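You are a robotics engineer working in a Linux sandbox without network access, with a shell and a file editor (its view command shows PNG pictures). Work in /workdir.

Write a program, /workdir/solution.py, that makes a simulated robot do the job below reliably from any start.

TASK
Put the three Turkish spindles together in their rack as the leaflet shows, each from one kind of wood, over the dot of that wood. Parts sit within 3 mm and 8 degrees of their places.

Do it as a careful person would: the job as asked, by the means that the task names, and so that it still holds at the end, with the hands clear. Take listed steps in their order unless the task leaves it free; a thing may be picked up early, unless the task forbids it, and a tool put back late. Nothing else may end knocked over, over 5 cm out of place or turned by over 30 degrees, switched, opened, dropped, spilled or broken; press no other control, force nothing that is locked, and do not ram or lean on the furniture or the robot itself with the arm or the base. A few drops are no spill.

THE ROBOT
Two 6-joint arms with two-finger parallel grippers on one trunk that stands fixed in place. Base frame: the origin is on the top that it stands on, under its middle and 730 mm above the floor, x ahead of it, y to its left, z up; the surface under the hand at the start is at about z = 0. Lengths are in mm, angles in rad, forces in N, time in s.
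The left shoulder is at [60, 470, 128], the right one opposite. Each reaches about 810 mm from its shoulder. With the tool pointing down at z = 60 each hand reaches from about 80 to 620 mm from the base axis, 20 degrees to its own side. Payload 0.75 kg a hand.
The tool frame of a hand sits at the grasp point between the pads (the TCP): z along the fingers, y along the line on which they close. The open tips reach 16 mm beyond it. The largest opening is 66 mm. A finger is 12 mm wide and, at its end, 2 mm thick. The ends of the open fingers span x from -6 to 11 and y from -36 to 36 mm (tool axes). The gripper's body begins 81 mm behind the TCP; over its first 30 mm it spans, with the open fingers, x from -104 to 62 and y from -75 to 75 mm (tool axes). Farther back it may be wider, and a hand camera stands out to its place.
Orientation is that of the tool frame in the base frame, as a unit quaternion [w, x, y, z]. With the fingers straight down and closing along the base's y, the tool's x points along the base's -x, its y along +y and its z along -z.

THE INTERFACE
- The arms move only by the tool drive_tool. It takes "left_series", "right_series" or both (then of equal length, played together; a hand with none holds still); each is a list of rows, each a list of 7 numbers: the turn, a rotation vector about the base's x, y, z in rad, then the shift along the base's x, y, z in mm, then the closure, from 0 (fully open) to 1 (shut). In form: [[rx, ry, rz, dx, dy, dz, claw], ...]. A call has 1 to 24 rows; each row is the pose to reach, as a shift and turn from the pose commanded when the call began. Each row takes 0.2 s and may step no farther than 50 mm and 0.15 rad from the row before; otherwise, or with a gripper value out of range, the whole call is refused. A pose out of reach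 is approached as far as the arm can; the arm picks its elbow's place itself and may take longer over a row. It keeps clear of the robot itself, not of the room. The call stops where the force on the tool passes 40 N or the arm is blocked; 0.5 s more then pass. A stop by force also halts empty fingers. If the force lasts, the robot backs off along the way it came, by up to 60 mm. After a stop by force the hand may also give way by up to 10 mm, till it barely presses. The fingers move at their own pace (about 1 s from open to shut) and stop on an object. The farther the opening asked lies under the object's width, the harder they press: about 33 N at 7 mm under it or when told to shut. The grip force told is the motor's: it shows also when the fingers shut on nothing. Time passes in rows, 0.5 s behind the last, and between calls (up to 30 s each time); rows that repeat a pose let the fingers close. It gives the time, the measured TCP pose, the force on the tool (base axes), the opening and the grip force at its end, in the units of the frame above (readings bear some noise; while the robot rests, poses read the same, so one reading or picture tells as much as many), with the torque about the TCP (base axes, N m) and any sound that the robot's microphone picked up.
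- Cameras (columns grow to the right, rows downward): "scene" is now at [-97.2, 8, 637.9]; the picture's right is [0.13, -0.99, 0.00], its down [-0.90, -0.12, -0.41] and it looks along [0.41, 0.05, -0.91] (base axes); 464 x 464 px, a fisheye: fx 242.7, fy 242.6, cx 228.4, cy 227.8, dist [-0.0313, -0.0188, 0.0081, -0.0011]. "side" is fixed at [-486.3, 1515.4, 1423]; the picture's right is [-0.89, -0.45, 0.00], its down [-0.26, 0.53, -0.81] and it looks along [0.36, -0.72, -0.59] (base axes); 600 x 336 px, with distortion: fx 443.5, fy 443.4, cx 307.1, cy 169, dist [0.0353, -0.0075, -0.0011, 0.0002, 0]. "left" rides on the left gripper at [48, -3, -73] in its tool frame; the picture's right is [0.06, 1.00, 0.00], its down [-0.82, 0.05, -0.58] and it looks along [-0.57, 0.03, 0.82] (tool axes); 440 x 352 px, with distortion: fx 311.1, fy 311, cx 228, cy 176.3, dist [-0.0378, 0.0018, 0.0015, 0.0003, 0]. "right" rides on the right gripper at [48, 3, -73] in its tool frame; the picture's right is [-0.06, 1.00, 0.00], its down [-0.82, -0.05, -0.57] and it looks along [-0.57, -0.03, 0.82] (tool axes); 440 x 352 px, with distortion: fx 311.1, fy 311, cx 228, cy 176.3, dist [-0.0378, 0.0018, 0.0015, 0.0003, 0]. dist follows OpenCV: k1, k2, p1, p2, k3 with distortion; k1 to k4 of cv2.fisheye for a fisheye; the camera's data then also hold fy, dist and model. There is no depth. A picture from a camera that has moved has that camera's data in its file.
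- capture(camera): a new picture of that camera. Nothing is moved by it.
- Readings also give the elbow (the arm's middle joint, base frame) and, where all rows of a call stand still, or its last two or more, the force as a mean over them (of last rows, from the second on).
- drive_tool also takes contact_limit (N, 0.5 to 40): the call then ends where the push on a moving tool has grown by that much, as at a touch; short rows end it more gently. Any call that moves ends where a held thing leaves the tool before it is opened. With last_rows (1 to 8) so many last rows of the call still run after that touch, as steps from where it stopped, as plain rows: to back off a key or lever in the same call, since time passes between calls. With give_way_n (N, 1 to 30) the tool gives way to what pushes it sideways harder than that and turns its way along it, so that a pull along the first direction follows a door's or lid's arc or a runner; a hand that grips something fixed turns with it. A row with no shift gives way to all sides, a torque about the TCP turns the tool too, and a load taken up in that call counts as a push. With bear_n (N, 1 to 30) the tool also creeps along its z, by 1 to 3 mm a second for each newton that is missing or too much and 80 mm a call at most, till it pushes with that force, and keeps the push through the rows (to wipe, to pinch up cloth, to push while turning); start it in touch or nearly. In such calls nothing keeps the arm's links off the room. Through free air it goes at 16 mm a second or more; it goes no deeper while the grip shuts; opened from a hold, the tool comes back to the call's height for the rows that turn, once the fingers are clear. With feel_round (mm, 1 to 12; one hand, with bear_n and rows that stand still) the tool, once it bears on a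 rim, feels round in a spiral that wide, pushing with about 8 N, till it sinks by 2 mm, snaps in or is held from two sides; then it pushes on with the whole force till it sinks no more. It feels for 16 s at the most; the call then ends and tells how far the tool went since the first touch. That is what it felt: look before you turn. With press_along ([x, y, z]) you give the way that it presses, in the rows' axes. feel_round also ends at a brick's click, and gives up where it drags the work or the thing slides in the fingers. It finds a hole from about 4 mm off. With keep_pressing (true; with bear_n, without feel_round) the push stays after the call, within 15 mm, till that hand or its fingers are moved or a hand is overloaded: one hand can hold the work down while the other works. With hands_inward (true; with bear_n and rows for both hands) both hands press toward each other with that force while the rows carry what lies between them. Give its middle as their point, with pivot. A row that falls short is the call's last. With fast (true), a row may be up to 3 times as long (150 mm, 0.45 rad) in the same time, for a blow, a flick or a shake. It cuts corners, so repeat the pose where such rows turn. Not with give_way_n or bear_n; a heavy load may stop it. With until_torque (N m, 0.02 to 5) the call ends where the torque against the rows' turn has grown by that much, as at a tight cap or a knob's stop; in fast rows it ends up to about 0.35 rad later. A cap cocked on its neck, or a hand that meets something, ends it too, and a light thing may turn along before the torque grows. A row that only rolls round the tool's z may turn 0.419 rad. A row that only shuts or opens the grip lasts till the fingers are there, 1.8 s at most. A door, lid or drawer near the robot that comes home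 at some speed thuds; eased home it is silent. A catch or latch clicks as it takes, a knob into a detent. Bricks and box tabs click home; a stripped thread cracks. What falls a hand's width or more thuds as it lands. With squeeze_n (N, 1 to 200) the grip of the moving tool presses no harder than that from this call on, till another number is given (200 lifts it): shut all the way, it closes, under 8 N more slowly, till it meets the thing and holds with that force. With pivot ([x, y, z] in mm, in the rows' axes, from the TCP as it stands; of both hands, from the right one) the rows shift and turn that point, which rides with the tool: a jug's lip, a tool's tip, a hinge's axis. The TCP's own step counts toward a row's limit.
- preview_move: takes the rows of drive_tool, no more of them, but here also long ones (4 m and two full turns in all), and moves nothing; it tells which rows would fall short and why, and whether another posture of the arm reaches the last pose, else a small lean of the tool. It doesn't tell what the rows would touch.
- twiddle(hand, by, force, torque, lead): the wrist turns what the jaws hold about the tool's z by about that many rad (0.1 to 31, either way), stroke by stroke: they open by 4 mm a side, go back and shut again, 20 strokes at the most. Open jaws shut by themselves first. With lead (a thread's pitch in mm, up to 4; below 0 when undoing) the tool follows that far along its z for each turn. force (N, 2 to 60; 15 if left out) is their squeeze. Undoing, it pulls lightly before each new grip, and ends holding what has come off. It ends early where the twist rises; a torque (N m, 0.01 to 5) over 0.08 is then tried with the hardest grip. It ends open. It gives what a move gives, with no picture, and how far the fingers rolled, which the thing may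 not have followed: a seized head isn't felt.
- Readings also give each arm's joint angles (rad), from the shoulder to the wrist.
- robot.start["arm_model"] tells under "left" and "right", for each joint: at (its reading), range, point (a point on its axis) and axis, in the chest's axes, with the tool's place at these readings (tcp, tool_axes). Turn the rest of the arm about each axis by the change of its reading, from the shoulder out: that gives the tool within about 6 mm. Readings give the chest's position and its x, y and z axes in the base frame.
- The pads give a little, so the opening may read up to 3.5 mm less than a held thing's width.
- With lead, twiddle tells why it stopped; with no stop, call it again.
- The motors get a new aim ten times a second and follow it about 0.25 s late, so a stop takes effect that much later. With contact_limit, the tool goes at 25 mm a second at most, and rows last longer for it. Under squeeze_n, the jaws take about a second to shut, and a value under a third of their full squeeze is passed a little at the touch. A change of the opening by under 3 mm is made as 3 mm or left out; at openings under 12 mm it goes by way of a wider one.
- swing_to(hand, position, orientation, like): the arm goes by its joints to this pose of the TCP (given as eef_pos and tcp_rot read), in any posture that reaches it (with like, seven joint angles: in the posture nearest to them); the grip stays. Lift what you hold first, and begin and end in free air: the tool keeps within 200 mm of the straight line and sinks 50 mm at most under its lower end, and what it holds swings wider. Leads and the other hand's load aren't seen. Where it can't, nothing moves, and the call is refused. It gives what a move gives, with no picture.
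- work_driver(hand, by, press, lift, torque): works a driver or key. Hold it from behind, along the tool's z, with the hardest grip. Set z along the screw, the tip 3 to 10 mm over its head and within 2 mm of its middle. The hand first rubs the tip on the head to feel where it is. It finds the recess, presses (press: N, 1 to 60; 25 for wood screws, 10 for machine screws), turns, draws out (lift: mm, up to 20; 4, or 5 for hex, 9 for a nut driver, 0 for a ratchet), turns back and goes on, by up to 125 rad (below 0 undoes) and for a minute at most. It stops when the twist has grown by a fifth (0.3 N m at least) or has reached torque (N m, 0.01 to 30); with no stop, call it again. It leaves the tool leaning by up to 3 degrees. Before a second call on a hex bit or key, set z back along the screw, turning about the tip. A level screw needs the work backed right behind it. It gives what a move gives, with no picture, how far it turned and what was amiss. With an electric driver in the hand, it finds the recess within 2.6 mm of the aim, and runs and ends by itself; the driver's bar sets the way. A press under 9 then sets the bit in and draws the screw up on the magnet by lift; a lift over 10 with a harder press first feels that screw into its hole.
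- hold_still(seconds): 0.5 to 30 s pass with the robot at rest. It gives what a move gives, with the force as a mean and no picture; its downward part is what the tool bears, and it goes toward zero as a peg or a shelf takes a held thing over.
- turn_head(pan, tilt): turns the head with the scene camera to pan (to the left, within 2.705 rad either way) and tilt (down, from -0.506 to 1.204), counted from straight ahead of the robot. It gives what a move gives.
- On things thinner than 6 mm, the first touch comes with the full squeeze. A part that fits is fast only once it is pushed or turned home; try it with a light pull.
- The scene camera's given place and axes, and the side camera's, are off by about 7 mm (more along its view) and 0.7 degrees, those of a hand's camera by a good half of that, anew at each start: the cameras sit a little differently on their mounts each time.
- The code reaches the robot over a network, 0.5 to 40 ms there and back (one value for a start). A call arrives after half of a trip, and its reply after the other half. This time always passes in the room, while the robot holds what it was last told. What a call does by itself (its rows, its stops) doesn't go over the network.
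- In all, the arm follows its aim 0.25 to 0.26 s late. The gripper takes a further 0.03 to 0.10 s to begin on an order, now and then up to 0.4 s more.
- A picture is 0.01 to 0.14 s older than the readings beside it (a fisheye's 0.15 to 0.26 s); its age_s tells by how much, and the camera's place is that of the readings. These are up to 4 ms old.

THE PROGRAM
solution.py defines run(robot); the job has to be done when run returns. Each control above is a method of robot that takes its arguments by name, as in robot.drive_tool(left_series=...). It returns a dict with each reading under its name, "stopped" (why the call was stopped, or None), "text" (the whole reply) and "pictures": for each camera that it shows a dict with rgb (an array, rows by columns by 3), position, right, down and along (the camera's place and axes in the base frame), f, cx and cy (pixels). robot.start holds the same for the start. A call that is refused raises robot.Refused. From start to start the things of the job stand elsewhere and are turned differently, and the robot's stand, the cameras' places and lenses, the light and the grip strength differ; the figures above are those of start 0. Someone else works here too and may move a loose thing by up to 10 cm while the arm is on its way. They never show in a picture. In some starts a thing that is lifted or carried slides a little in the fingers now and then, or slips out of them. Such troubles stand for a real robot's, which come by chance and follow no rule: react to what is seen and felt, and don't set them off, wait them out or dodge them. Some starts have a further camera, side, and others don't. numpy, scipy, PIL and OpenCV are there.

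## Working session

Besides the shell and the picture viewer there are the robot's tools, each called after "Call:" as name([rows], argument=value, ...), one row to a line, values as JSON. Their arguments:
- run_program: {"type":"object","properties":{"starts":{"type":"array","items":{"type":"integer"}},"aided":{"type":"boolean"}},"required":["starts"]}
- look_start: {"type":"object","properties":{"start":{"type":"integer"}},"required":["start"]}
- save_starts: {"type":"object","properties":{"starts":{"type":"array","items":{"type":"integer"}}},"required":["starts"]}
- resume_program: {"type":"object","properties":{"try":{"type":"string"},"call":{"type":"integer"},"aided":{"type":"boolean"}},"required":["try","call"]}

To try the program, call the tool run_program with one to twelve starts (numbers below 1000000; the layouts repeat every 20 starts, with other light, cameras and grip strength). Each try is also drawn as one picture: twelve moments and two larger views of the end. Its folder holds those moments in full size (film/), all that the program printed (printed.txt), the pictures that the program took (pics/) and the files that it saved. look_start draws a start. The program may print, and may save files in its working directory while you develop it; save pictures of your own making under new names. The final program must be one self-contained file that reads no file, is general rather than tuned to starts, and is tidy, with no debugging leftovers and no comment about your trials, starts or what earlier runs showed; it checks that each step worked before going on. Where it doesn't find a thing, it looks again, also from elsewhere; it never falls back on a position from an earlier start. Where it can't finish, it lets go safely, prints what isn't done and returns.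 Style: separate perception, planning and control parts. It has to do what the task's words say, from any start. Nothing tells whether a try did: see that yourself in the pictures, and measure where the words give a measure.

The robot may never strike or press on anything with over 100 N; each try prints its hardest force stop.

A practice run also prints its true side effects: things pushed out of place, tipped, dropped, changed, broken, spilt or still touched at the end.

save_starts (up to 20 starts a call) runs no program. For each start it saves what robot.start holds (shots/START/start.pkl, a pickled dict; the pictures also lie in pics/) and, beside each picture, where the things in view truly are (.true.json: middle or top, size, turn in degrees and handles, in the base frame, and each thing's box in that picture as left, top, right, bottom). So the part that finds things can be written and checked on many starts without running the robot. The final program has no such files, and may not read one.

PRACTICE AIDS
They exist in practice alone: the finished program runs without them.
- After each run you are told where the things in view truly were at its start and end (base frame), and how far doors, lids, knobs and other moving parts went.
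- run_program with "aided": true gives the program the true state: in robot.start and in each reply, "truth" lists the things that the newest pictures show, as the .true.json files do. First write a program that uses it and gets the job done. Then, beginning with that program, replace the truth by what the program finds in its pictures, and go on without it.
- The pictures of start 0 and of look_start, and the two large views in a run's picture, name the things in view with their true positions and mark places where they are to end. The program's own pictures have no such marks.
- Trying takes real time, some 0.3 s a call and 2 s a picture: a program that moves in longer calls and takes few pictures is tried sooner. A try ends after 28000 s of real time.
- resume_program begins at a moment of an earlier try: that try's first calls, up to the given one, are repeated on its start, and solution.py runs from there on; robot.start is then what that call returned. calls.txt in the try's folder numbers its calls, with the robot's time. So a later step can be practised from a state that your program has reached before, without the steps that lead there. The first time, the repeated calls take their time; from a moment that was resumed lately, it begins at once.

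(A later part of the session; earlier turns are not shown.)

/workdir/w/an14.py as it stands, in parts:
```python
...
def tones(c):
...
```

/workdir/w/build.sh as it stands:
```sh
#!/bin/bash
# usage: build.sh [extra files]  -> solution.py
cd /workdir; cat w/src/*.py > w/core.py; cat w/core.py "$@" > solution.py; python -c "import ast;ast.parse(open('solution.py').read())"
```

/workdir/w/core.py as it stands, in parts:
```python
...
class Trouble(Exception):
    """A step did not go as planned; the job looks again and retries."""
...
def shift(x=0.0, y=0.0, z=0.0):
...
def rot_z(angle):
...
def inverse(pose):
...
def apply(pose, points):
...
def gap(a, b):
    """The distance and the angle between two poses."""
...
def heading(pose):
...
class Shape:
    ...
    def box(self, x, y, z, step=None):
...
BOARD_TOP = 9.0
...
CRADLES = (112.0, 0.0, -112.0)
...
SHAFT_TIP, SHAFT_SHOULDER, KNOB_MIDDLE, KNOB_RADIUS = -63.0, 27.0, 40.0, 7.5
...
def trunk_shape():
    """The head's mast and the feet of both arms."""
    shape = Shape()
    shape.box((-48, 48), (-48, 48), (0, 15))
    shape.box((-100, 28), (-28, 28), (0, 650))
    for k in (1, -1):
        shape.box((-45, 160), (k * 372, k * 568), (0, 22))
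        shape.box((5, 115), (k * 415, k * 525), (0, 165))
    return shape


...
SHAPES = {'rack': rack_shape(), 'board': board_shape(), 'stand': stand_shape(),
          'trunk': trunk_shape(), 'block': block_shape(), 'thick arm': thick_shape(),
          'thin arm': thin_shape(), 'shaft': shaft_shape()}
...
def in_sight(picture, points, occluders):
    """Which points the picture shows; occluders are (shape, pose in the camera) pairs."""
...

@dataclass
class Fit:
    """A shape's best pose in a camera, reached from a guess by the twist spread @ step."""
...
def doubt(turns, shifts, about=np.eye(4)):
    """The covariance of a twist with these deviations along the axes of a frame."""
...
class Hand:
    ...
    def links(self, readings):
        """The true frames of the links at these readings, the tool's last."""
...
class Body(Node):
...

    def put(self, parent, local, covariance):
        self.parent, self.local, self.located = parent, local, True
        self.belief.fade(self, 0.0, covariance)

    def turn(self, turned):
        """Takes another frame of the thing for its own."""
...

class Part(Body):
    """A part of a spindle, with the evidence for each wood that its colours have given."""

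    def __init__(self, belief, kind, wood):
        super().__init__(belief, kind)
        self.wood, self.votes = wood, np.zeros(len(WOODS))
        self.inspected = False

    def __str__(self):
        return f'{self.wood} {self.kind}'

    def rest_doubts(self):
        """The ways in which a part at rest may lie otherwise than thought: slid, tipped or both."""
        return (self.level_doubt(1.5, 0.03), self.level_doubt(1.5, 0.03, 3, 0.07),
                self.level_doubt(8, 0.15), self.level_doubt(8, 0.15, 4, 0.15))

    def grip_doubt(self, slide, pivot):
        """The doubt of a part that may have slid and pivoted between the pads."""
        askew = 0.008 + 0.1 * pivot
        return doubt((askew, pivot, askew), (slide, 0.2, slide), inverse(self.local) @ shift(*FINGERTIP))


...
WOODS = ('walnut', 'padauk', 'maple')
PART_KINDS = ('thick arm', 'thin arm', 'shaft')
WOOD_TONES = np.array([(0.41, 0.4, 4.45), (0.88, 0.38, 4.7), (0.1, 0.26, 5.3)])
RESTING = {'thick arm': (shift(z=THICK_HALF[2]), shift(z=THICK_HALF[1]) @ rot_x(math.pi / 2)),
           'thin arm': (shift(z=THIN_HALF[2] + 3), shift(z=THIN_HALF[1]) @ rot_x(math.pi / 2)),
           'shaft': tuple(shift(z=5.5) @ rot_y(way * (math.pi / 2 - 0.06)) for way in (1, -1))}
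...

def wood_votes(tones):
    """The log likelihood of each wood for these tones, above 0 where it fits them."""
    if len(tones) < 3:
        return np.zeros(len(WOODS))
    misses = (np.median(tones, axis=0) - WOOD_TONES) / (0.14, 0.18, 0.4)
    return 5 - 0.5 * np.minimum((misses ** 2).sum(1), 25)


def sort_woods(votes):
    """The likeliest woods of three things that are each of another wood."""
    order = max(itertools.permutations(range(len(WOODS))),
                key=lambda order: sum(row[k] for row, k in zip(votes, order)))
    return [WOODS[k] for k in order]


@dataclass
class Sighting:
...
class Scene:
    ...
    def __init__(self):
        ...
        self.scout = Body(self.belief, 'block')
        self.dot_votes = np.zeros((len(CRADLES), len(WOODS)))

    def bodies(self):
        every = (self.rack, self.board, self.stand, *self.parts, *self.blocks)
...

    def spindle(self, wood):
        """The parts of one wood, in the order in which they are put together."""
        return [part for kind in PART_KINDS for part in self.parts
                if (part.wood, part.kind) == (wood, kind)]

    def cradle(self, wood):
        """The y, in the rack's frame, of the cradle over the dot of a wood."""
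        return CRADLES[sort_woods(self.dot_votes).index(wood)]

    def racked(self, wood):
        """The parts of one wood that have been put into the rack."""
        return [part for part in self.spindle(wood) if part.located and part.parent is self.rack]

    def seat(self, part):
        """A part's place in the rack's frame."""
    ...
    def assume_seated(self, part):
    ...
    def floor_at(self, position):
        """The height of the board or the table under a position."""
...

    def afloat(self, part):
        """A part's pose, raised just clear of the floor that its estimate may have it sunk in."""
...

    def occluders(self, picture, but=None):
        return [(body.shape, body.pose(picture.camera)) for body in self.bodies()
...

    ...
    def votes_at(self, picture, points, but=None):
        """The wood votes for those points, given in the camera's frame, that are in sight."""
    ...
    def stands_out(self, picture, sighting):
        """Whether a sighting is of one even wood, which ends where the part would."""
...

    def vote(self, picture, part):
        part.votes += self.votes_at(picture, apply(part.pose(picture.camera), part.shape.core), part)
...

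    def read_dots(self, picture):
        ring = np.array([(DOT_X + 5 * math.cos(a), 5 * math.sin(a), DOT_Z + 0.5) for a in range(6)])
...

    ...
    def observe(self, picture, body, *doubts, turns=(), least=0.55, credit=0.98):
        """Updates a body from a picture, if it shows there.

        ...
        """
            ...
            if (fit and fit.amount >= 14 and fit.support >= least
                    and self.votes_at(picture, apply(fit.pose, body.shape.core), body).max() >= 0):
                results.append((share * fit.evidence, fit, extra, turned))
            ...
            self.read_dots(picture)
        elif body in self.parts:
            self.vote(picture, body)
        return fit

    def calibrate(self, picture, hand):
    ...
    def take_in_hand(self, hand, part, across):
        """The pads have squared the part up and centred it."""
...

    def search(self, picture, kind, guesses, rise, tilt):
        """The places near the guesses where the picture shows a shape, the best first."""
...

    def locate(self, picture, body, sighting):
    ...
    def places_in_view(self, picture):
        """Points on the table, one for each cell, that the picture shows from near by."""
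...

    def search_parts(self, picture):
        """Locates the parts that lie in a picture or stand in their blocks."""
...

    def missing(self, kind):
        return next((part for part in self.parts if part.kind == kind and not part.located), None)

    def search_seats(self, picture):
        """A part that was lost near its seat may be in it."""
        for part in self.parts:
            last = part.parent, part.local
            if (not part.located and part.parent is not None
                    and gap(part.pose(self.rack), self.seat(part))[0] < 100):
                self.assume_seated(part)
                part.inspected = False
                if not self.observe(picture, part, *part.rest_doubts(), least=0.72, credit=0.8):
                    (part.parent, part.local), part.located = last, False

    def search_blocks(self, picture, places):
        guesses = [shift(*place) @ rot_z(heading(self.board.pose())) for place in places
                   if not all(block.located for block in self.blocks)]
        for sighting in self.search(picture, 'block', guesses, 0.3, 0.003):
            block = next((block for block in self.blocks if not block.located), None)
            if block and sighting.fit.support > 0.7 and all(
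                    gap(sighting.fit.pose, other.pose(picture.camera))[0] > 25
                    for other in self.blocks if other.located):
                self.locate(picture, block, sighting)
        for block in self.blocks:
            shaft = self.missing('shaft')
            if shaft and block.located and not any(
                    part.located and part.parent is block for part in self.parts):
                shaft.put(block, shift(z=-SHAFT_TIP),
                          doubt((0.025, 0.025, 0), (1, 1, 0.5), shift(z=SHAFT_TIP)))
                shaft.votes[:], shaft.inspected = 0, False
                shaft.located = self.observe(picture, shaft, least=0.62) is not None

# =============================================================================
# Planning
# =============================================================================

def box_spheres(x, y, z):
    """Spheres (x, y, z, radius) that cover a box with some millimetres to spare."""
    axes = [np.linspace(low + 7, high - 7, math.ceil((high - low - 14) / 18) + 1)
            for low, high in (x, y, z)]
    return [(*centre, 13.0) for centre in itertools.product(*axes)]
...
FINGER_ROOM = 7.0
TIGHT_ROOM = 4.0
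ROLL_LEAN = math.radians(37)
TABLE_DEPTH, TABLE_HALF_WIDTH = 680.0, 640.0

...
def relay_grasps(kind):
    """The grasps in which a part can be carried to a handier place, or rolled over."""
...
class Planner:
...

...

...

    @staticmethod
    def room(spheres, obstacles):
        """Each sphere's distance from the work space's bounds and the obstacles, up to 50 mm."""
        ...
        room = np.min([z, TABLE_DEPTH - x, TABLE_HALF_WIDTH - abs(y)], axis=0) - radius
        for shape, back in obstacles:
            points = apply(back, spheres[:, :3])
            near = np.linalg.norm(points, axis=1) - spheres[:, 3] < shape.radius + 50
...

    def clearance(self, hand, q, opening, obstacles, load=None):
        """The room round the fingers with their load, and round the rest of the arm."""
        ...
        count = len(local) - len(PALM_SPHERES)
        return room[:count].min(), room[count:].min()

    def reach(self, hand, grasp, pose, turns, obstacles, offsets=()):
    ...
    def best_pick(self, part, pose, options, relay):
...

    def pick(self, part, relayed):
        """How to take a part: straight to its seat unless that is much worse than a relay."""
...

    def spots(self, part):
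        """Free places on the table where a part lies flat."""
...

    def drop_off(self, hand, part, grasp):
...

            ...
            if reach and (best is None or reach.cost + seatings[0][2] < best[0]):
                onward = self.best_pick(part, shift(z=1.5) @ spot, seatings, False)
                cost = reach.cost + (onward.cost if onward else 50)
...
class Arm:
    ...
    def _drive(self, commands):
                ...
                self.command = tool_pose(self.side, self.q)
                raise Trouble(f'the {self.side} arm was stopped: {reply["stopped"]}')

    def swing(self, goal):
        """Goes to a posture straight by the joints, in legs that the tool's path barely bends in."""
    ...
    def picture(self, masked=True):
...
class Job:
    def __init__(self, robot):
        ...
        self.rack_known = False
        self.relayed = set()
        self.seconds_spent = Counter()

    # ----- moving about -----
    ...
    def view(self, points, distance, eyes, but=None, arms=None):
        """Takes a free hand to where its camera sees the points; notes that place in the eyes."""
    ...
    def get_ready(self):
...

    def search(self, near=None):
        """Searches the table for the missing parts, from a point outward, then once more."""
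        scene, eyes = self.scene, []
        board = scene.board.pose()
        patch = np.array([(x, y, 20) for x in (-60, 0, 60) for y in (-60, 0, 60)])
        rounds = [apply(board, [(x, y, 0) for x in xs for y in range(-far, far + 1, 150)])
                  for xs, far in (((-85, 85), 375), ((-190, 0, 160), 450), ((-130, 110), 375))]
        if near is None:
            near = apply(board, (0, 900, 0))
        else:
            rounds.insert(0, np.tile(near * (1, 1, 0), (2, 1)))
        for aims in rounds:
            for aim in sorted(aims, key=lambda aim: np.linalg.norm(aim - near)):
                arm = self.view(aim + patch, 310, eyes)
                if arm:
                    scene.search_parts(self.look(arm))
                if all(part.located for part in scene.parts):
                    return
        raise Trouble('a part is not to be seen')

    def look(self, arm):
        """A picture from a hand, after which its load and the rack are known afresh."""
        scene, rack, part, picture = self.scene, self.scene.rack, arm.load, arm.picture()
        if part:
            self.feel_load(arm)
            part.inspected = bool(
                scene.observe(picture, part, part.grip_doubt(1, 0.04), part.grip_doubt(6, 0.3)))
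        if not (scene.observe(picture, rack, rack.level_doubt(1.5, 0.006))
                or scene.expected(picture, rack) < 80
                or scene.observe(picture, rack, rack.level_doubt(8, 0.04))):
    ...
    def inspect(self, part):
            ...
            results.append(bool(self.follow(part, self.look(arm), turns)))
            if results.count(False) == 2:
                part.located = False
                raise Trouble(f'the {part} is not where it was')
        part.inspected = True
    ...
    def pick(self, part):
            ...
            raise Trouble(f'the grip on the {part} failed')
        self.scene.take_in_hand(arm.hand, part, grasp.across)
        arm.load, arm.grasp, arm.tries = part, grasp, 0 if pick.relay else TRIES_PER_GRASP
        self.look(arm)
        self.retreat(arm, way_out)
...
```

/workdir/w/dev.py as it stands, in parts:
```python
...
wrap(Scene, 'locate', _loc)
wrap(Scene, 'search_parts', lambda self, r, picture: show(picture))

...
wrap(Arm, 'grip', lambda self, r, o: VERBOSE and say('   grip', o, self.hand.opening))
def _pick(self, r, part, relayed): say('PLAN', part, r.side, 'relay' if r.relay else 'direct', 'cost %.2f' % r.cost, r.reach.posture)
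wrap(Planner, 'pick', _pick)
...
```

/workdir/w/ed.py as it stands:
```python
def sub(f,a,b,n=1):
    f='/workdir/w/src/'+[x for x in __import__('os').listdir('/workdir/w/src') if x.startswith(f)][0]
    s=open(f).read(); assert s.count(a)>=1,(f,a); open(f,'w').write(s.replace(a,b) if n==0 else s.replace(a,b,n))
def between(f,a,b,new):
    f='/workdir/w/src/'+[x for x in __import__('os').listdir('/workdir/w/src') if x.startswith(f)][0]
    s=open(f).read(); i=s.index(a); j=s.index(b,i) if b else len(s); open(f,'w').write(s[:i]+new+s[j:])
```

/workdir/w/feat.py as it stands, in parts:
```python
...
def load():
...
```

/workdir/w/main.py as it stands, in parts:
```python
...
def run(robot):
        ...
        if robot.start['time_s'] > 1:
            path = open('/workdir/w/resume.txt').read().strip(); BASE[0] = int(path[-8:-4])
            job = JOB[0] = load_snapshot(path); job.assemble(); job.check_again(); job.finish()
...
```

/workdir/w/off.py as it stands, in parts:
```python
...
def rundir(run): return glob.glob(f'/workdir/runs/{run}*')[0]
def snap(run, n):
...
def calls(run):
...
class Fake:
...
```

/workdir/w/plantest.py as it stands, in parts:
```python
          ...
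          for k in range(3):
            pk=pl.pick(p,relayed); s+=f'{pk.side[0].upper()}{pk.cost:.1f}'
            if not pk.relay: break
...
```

View /tmp/m.png

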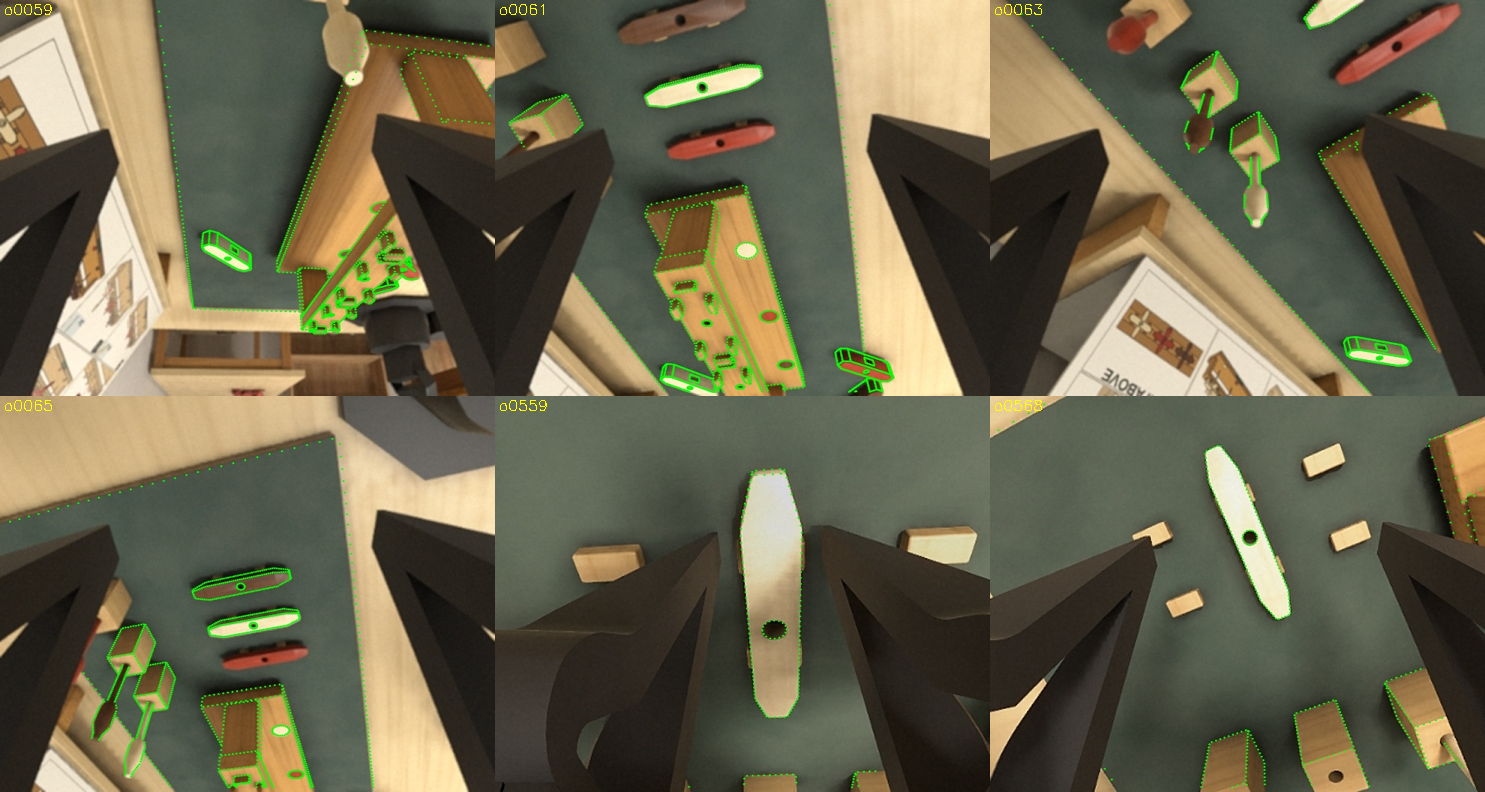

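```bash
cd /workdir/w && rm -rf src_bak4 && cp -r src src_bak4 && cp core.py core016.py && cat > /tmp/e2.py <<'EOF'
import sys; sys.path.insert(0,'/workdir/w')
from ed import *
# ---- colours and identity
sub('d', "WOOD_TONES = np.array([(0.41, 0.4, 4.45), (0.88, 0.38, 4.7), (0.1, 0.26, 5.3)])",
"""WOOD_TONES = np.array([(0.17, 0.31, 4.4), (0.62, 0.31, 4.6), (-0.04, 0.23, 5.15)])
WOOD_SCATTER = np.array([(0.06, 0.2, 0.45), (0.12, 0.2, 0.45), (0.05, 0.2, 0.4)])""")
between('d', 'def wood_votes(', '@dataclass\nclass Sighting', '''def wood_votes(tones):
    """The log likelihood of each wood for a row of tones, above 0 where it fits them.

    Glare pales red and yellow together, so only the red beyond the yellow's share counts.
    Print, which flickers along the row, is no wood.
    """
    if len(tones) < 3:
        return np.zeros(len(WOODS))
    if len(tones) > 7 and np.percentile(abs(np.diff(tones[:, 2])), 70) > 0.23:
        return np.full(len(WOODS), -5.0)
    red, yellow, brightness = np.median(tones, axis=0)
    misses = ((red - 0.6 * yellow, yellow, brightness) - WOOD_TONES) / WOOD_SCATTER
    return 5 - 0.5 * np.minimum((misses ** 2).sum(1), 25)


''')
between('d', 'class Part(Body):', '    def rest_doubts', '''class Part(Body):
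    """A part of a spindle; it counts as inspected while a close look at it still holds."""

    def __init__(self, belief, kind, wood):
        super().__init__(belief, kind)
        self.wood = wood
        self.inspected = False

    def __str__(self):
        return f'{self.wood} {self.kind}'

    def suits(self, votes):
        return votes[WOODS.index(self.wood)] >= max(votes.max() - 1, 0)

''')
sub('d', '''    def put(self, parent, local, covariance):''', '''    def suits(self, votes):
        """Whether something with these wood votes can be this thing."""
        return True

    def put(self, parent, local, covariance):''')
sub('d', '''        self.dot_votes = np.zeros((len(CRADLES), len(WOODS)))
''', '''        self.dot_votes = np.zeros((len(CRADLES), len(WOODS)))
        self.decoys = []
''')
between('d', '    def spindle(', '    def racked(', '''    def spindle(self, wood):
        """The parts of one wood, in the order in which they are put together."""
        return [part for part in self.parts if part.wood == wood]

    def cradle(self, wood):
        """The y, in the rack's frame, of the cradle over the dot of a wood."""
        order = max(itertools.permutations(range(len(WOODS))),
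                    key=lambda order: sum(votes[k] for votes, k in zip(self.dot_votes, order)))
        return CRADLES[order.index(WOODS.index(wood))]

''')
between('d', '    def afloat(', '    def occluders(', '''    def sunk(self, part):
        """How deep the estimate has a part in the floor under it."""
        pose = part.pose()
        return self.floor_at(pose[:3, 3]) - apply(pose, part.shape.corners)[:, 2].min()

    def lose(self, part):
        """Gives up a part's place; what is seen there from now on has to look more like it."""
        part.located = False
        self.decoys.append(part.pose()[:3, 3])

''')
between('d', '    def vote(self', '    def read_dots', '')
sub('d', '''                    and self.votes_at(picture, apply(fit.pose, body.shape.core), body).max() >= 0):''',
 '''                    and body.suits(self.votes_at(picture, apply(fit.pose, body.shape.core), body))):''')
sub('d', '''        elif body in self.parts:
            self.vote(picture, body)
''', '')
sub('d', '''        if body in self.parts:
            body.votes[:], body.inspected = 0, False
            self.vote(picture, body)
''', '')
between('d', '    def search_parts(', None, '''    def missing(self, kind):
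        return [part for part in self.parts if part.kind == kind and not part.located]

    def identify(self, picture, kind, pose):
        """The missing part, if any, whose wood shows at a pose in the camera."""
        votes = self.votes_at(picture, apply(pose, SHAPES[kind].core))
        return next((part for part in self.missing(kind)
                     if votes.max() > 0 and part.wood == WOODS[votes.argmax()]), None)

    def search_parts(self, picture, thorough):
        """Locates the parts in a picture; if thorough, also faint ones and shafts that lie."""
        places, sightings = self.places_in_view(picture), []
        self.search_seats(picture)
        self.search_blocks(picture, places)
        for kind in filter(self.missing, PART_KINDS if thorough else PART_KINDS[:2]):
            guesses = [shift(*place) @ rot_z(math.radians(yaw)) @ resting for place in places
                       for resting in RESTING[kind] for yaw in range(0, 180, 10)]
            sightings += self.search(picture, kind, guesses, 3.0, 0.01)
        taken = [(body.shape, body.pose(picture.camera))
                 for body in (*self.parts, *self.blocks) if body.located]
        for sighting in sorted(sightings, key=lambda sighting: -sighting.fit.score):
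            shape, fit = SHAPES[sighting.kind], sighting.fit
            if fit.support < 0.63 or in_sight(picture, 2 * apply(fit.pose, shape.core), taken).mean() < 0.7:
                continue
            taken.append((shape, fit.pose))
            suspect = any(np.linalg.norm(sighting.guess[:3, 3] - decoy) < 40 for decoy in self.decoys)
            part = self.identify(picture, sighting.kind, fit.pose)
            if (part and fit.support > (0.73 if suspect else 0.63 if thorough else 0.68)
                    and self.stands_out(picture, sighting)):
                self.locate(picture, part, sighting)
                part.inspected = False

    def search_seats(self, picture):
        """A part that was lost near its seat may be in it."""
        for part in self.parts:
            last = part.parent, part.local
            if (not part.located and part.parent is not None
                    and gap(part.pose(self.rack), self.seat(part))[0] < 100):
                self.assume_seated(part)
                part.inspected = False
                if not self.observe(picture, part, *part.rest_doubts(), least=0.72, credit=0.8):
                    (part.parent, part.local), part.located = last, False

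    def search_blocks(self, picture, places):
        """Locates the blocks in a picture and the shafts that stand in them."""
        guesses = [shift(*place) @ rot_z(heading(self.board.pose())) for place in places
                   if not all(block.located for block in self.blocks)]
        for sighting in self.search(picture, 'block', guesses, 0.3, 0.003):
            block = next((block for block in self.blocks if not block.located), None)
            if block and sighting.fit.support > 0.7 and all(
                    gap(sighting.fit.pose, other.pose(picture.camera))[0] > 25
                    for other in self.blocks if other.located):
                self.locate(picture, block, sighting)
        standing = shift(z=-SHAFT_TIP)
        play = doubt((0.025, 0.025, 0), (1, 1, 0.5), inverse(standing))
        for block in self.blocks:
            taken = any(part.located and part.parent is block for part in self.parts)
            if block.located and not taken and self.missing('shaft'):
                self.scout.put(block, standing, play)
                fit = self.fit(picture, self.scout, SHAPES['shaft'])
                self.scout.put(self.world, np.eye(4), 0.0)
                shaft = fit and self.identify(picture, 'shaft', fit.pose)
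                if shaft:
                    shaft.put(block, standing, play)
                    shaft.inspected = False
                    shaft.located = self.observe(picture, shaft, least=0.62) is not None
''')
sub('d', "                self.scout.put(self.world, np.eye(4), 0.0)\n", "")
# ---- planning
sub('e', "TABLE_DEPTH, TABLE_HALF_WIDTH = 680.0, 640.0", "TABLE_DEPTH, TABLE_HALF_WIDTH = 700.0, 645.0\nELBOW_RADIUS = 72.0")
between('e', '    @staticmethod\n    def room(', '        for shape, back in obstacles:\n            points', '''    def room_to_walls(self, y):
        """Walls may stand at the table's ends; the board lies in its middle."""
        return TABLE_HALF_WIDTH - abs(y - self.scene.board.local[1, 3])

    def room(self, spheres, obstacles):
        """Each sphere's distance from the table, the walls and the obstacles, up to 50 mm."""
        x, y, z, radius = spheres.T
        room = np.min([z, TABLE_DEPTH - x, self.room_to_walls(y)], axis=0) - radius
''')
sub('e', '''        return room[:count].min(), room[count:].min()
''', '''        elbow = 4 * (self.room_to_walls(links[2][1, 3]) - ELBOW_RADIUS)
        return room[:count].min(), min(room[count:].min(), elbow)
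''')
between('e', '    def pick(self, part, relayed):', '    def spots(', '''    def pick(self, part, relayed, setbacks):
        """How to take a part: straight to its seat unless that is much worse than a relay.

        After setbacks the costs are shaken up, so that other grasps get their turn.
        """
        random = np.random.default_rng(setbacks)

        def shaken(options):
            return sorted(((side, grasp, cost + random.uniform(0, min(setbacks, 4)))
                           for side, grasp, cost in options), key=lambda option: option[2])

        pose = shift(z=max(self.scene.sunk(part) + FLOOR_PLAY, 0)) @ part.pose()
        seatings = shaken(self.seatings(part))
        direct = self.best_pick(part, pose, seatings, False)
        if direct and (relayed and setbacks < 2 or direct.cost < seatings[0][2] + 2):
            return direct
        options = shaken((side, replace(grasp, room=room), grasp.cost + FINGER_ROOM - room)
                         for side in MIRROR for grasp in relay_grasps(part.kind)
                         for room in (FINGER_ROOM, TIGHT_ROOM))
        relay = self.best_pick(part, pose, options, True)
        if direct and (relay is None or direct.cost < seatings[0][2] + 2 + relay.cost):
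            return direct
        if relay is None:
            raise Trouble(f'no hand can take the {part} where it lies')
        return relay

''')
sub('e', "shift(z=1.5) @ spot", "shift(z=FLOOR_PLAY) @ spot")
sub('e', "TIGHT_ROOM = 4.0\n", "TIGHT_ROOM = 4.0\nFLOOR_PLAY = 1.5\n")
sub('b', "        shape.box((5, 115), (k * 415, k * 525), (0, 165))\n", "        shape.box((5, 115), (k * 415, k * 525), (0, 165))\n        shape.box((-20, 140), (k * 390, k * 550), (90, 190))\n")
sub('b', '''"""The head's mast and the feet of both arms."""''', '''"""The head's mast, and the feet of both arms with the room that the robot keeps round them."""''')
# ---- control
sub('f', '''was stopped: {reply["stopped"]}')

    def swing''', '''was stopped: '
                              f'{reply["stopped"] or "out of reach"}')

    def swing''')
# ---- job
sub('g', '''        self.relayed = set()
''', '''        self.relayed = set()
        self.setbacks = Counter()
''')
between('g', '    def search(self', '    def look(self', '''    def search(self, near=None):
        """Searches the table for the missing parts, in ever wider rounds and at last afresh."""
        scene, eyes, board = self.scene, [], self.scene.board.pose()
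        inner, outer, between = (
            apply(board, [(x, y, 0) for x in xs for y in range(-far, far + 1, 150)])
            for xs, far in (((-85, 85), 375), ((-190, 0, 160), 450), ((-130, 110), 375)))
        if near is None:
            near = apply(board, (0, 900, 0))
            found = self.scan(inner, near, eyes, thorough=False)
        else:
            found = self.scan([near * (1, 1, 0)] * 2, near, eyes) or self.scan(inner, near, eyes)
        if found or self.scan(outer, near, eyes):
            return
        for part in scene.parts:
            part.located &= part.parent is not scene.world
        if not (self.scan(between, near, eyes) or self.scan(inner, near, eyes)):
            raise Trouble('a part is not to be seen')

    def scan(self, aims, near, eyes, thorough=True):
        """Looks at places on the table, from a point outward; tells if all parts are now found."""
        patch = np.array([(x, y, 20) for x in (-60, 0, 60) for y in (-60, 0, 60)])
        for aim in sorted(aims, key=lambda aim: np.linalg.norm(aim - near)):
            if arm := self.view(aim + patch, 310, eyes):
                self.scene.search_parts(self.look(arm), thorough)
            if all(part.located for part in self.scene.parts):
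                return True
        return False

''')
sub('g', '''            if results.count(False) == 2:
                part.located = False
''', '''            if results.count(False) == 2 or self.scene.sunk(part) > 7:
                self.scene.lose(part)
''')
sub('g', '''        part.inspected = False
        pick = self.planner.pick(part, part in self.relayed)
''', '''        setbacks, part.inspected = self.setbacks[part], False
        self.setbacks[part] += 1
        if setbacks % 4 == 3:
            self.scene.lose(part)
            raise Trouble(f'the {part} may not be where it seems to be')
        pick = self.planner.pick(part, part in self.relayed, setbacks)
''')
sub('g', '''        self.scene.take_in_hand(arm.hand, part, grasp.across)
''', '''        self.scene.take_in_hand(arm.hand, part, grasp.across)
        self.setbacks[part] = 0
''')
EOF
python /tmp/e2.py && sed -i 's/def _pick(self, r, part, relayed):/def _pick(self, r, part, relayed, setbacks):/; s/lambda self, r, picture: show(picture)/lambda self, r, picture, t: show(picture)/' dev.py && sed -i 's/pl.pick(p,relayed)/pl.pick(p,relayed,0)/' plantest.py && ./build.sh w/dev.py w/main.py && cat > /tmp/t.py <<'EOF'
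import sys; sys.path.insert(0,'/workdir/w')
from off import *
j=snap('016_start120',441); h=j.scene.hands['left']; obs=[(SHAPES['trunk'],np.eye(4))]
for q in ([0.965,-0.377,2.529,-0.307,1.377,-0.616],[0.922,-0.332,2.559,-0.267,1.229,-0.541],[0.866,-0.272,2.55,-0.246,1.199,-0.609],[0.824,-0.248,2.548,-0.22,1.18,-0.665],
  [0.97,-0.24,2.58,-0.18,0.94,-0.89],[0.96,-0.08,2.43,-0.17,1.06,2.7],[0.97,-0.31,2.56,-0.17,1.03,-0.92],[1.0,-0.53,2.45,0.01,1.23,0.33]):
    print(np.round(j.planner.clearance(h,np.array(q),30,obs)),end=' ')
EOF
python /tmp/t.py; echo; python plantest.py $(seq 0 19) 2>&1 | cut -c1-170
```

```text
[ -7. -10.] [-4. -0.] [ 3. -1.] [ 6. -2.] [10.  7.] [11. 30.] [12.  3.] [29.  9.] 
 0 L0.2 | R0.1>(136,0)L0.7 | R0.6 | L2.1 | R1.7 | R0.4 | L0.3>(136,75)R0.2 | R0.7 | R0.3 |  2 s
 1 L0.1 | R0.1>(136,0)L0.7 | R0.6 | L0.5 | R1.7 | R0.4 | L1.5>(136,-75)R0.0 | R0.7 | R0.3 |  2 s
 2 L2.4>(136,0)L0.0 | R0.3>(136,0)L0.7 | R0.6 | L1.0 | R1.0 | R0.4 | R2.3 | R0.7 | R0.4 |  2 s
 3 L0.3 | R0.6>(136,-75)L0.9 | R0.9 | L0.1>(136,0)R0.0 | R0.9 | R0.5 | L0.0>(136,0)R0.0 | R0.7 | R0.5 |  2 s
 4 L0.0>(112,225)L0.0 | R0.1>(136,0)L0.7 | R0.6 | L0.9 | R1.7 | R0.4 | L0.4>(136,75)R0.2 | R0.7 | R0.3 |  2 s
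 5 L0.1 | R0.3>(136,0)L0.7 | R0.6 | L2.9 | R1.0 | R0.4 | L0.1>(136,0)R0.0 | R0.7 | R0.4 |  2 s
 6 L0.0 | R0.1>(136,0)L0.7 | R0.6 | L1.2 | R1.7 | R0.4 | L0.0>(136,0)R0.0 | R0.7 | R0.3 |  2 s
 7 L0.0 | R0.1>(136,0)L0.7 | R0.6 | L0.1>(112,225)L0.4 | R1.7 | R0.4 | L0.7>(136,-75)R0.0 | R0.7 | R0.3 |  2 s
 8 L0.3 | R0.1>(136,0)L0.7 | R0.6 | L0.5 | R1.7 | R0.4 | L0.0>(136,0)R0.0 | R0.7 | R0.3 |  2 s
 9 L3.0>(210,300)L0.3 | R0.6>(136,-75)L0.9 | R0.9 | L0.0>(136,0)R0.0 | R0.9 | R0.5 | L0.3>(136,-75)R0.0 | R0.7 | R0.5 |  3 s
10 L0.2 | R0.1>(136,0)L0.7 | R0.6 | L0.4 | R1.7 | R0.4 | L1.6>(136,-75)R0.0 | R0.7 | R0.3 |  2 s
11 L0.6 | R0.1>(136,0)L0.7 | R0.6 | L0.5 | R1.7 | R0.4 | L0.0>(136,0)R0.0 | R0.7 | R0.3 |  2 s
12 L0.4 | R0.1>(136,0)L0.7 | R0.6 | L0.6 | R1.7 | R0.4 | L0.2>(136,0)R0.0 | R0.7 | R0.3 |  2 s
13 L3.7>(210,150)L0.3 | R0.6>(136,-75)L0.9 | R0.9 | L0.0>(136,0)R0.0 | R0.9 | R0.5 | L0.3>(136,75)R0.2 | R0.7 | R0.5 |  3 s
14 L0.1 | R0.1>(136,0)L0.7 | R1.1 | L1.7 | R0.4>(136,75)L0.7 | R0.4 | L1.2 | R0.9 | R0.4 |  2 s
15 L0.2 | R0.1>(136,0)L0.7 | R0.6 | L0.4 | R1.7 | R0.4 | L2.2>(136,-75)R0.0 | R0.7 | R0.3 |  2 s
16 L0.1 | R0.1>(136,0)L0.7 | R0.6 | L0.5 | R1.7 | R0.4 | L0.3>(136,-75)R0.0 | R0.7 | R0.3 |  2 s
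17 L0.3 | R0.1>(136,0)L0.7 | R1.1 | L0.2 | R0.4>(136,75)L0.7 | R0.4 | L1.1 | R0.9 | R0.4 |  1 s
18 L0.4 | R0.1>(136,0)L0.7 | R1.1 | L1.4 | R0.4>(136,75)L0.7 | R0.4 | L1.4 | R0.9 | R0.4 |  2 s
19 L0.0 | R0.1>(136,0)L0.7 | R0.6 | L0.3 | R1.7 | R0.4 | L0.9>(112,150)R0.7 | R0.7 | R0.3 |  2 s
```

```bash
cd /workdir/w && cat > /tmp/e3.py <<'EOF'
import sys; sys.path.insert(0,'/workdir/w')
from ed import *
between('d', '    def sunk(', '    def lose(', '''    def sunk(self, part):
        """How deep the estimate has a part in the floor under it."""
        return max(self.floor_at(corner) - corner[2]
                   for corner in apply(part.pose(), part.shape.corners))

''')
sub('g', "self.scene.sunk(part) > 7", "self.scene.sunk(part) > BOARD_TOP + 4")
EOF
python /tmp/e3.py && ./build.sh w/dev.py w/main.py && cat > /tmp/t.py <<'EOF'
import sys; sys.path.insert(0,'/workdir/w')
from off import *
for run in ('016_start113','016_start120','016_start102','016_start118'):
    C=calls(run); f=Fake(C,0,70); f.start=pickle.load(open(rundir(run)+'/log.pkl','rb'))[0][2]
    job=Job(f); JOB[0]=job
    try: job.get_ready(); print(job.scene.dot_votes.round(0).tolist()); job.search()
    except Stop: pass
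    print(run,f.i,[str(p) for p in job.scene.parts if not p.located])
EOF
timeout 560 python /tmp/t.py
```

```text
[[14.0, -6.0, -16.0], [-38.0, 24.0, -38.0], [-22.0, -30.0, 18.0]]Traceback (most recent call last):
  File "/tmp/t.py", line 6, in <module>
    try: job.get_ready(); print(job.scene.dot_votes.round(0).tolist()); job.search()
                                                                        ~~~~~~~~~~^^
  File "<string>", line 1822, in search
  File "<string>", line 1836, in scan
  File "<string>", line 1767, in view
  File "<string>", line 1747, in travel
  File "<string>", line 1635, in swing
  File "<string>", line 1657, in _swing_leg
off.Trouble: the left arm did not arrive
```

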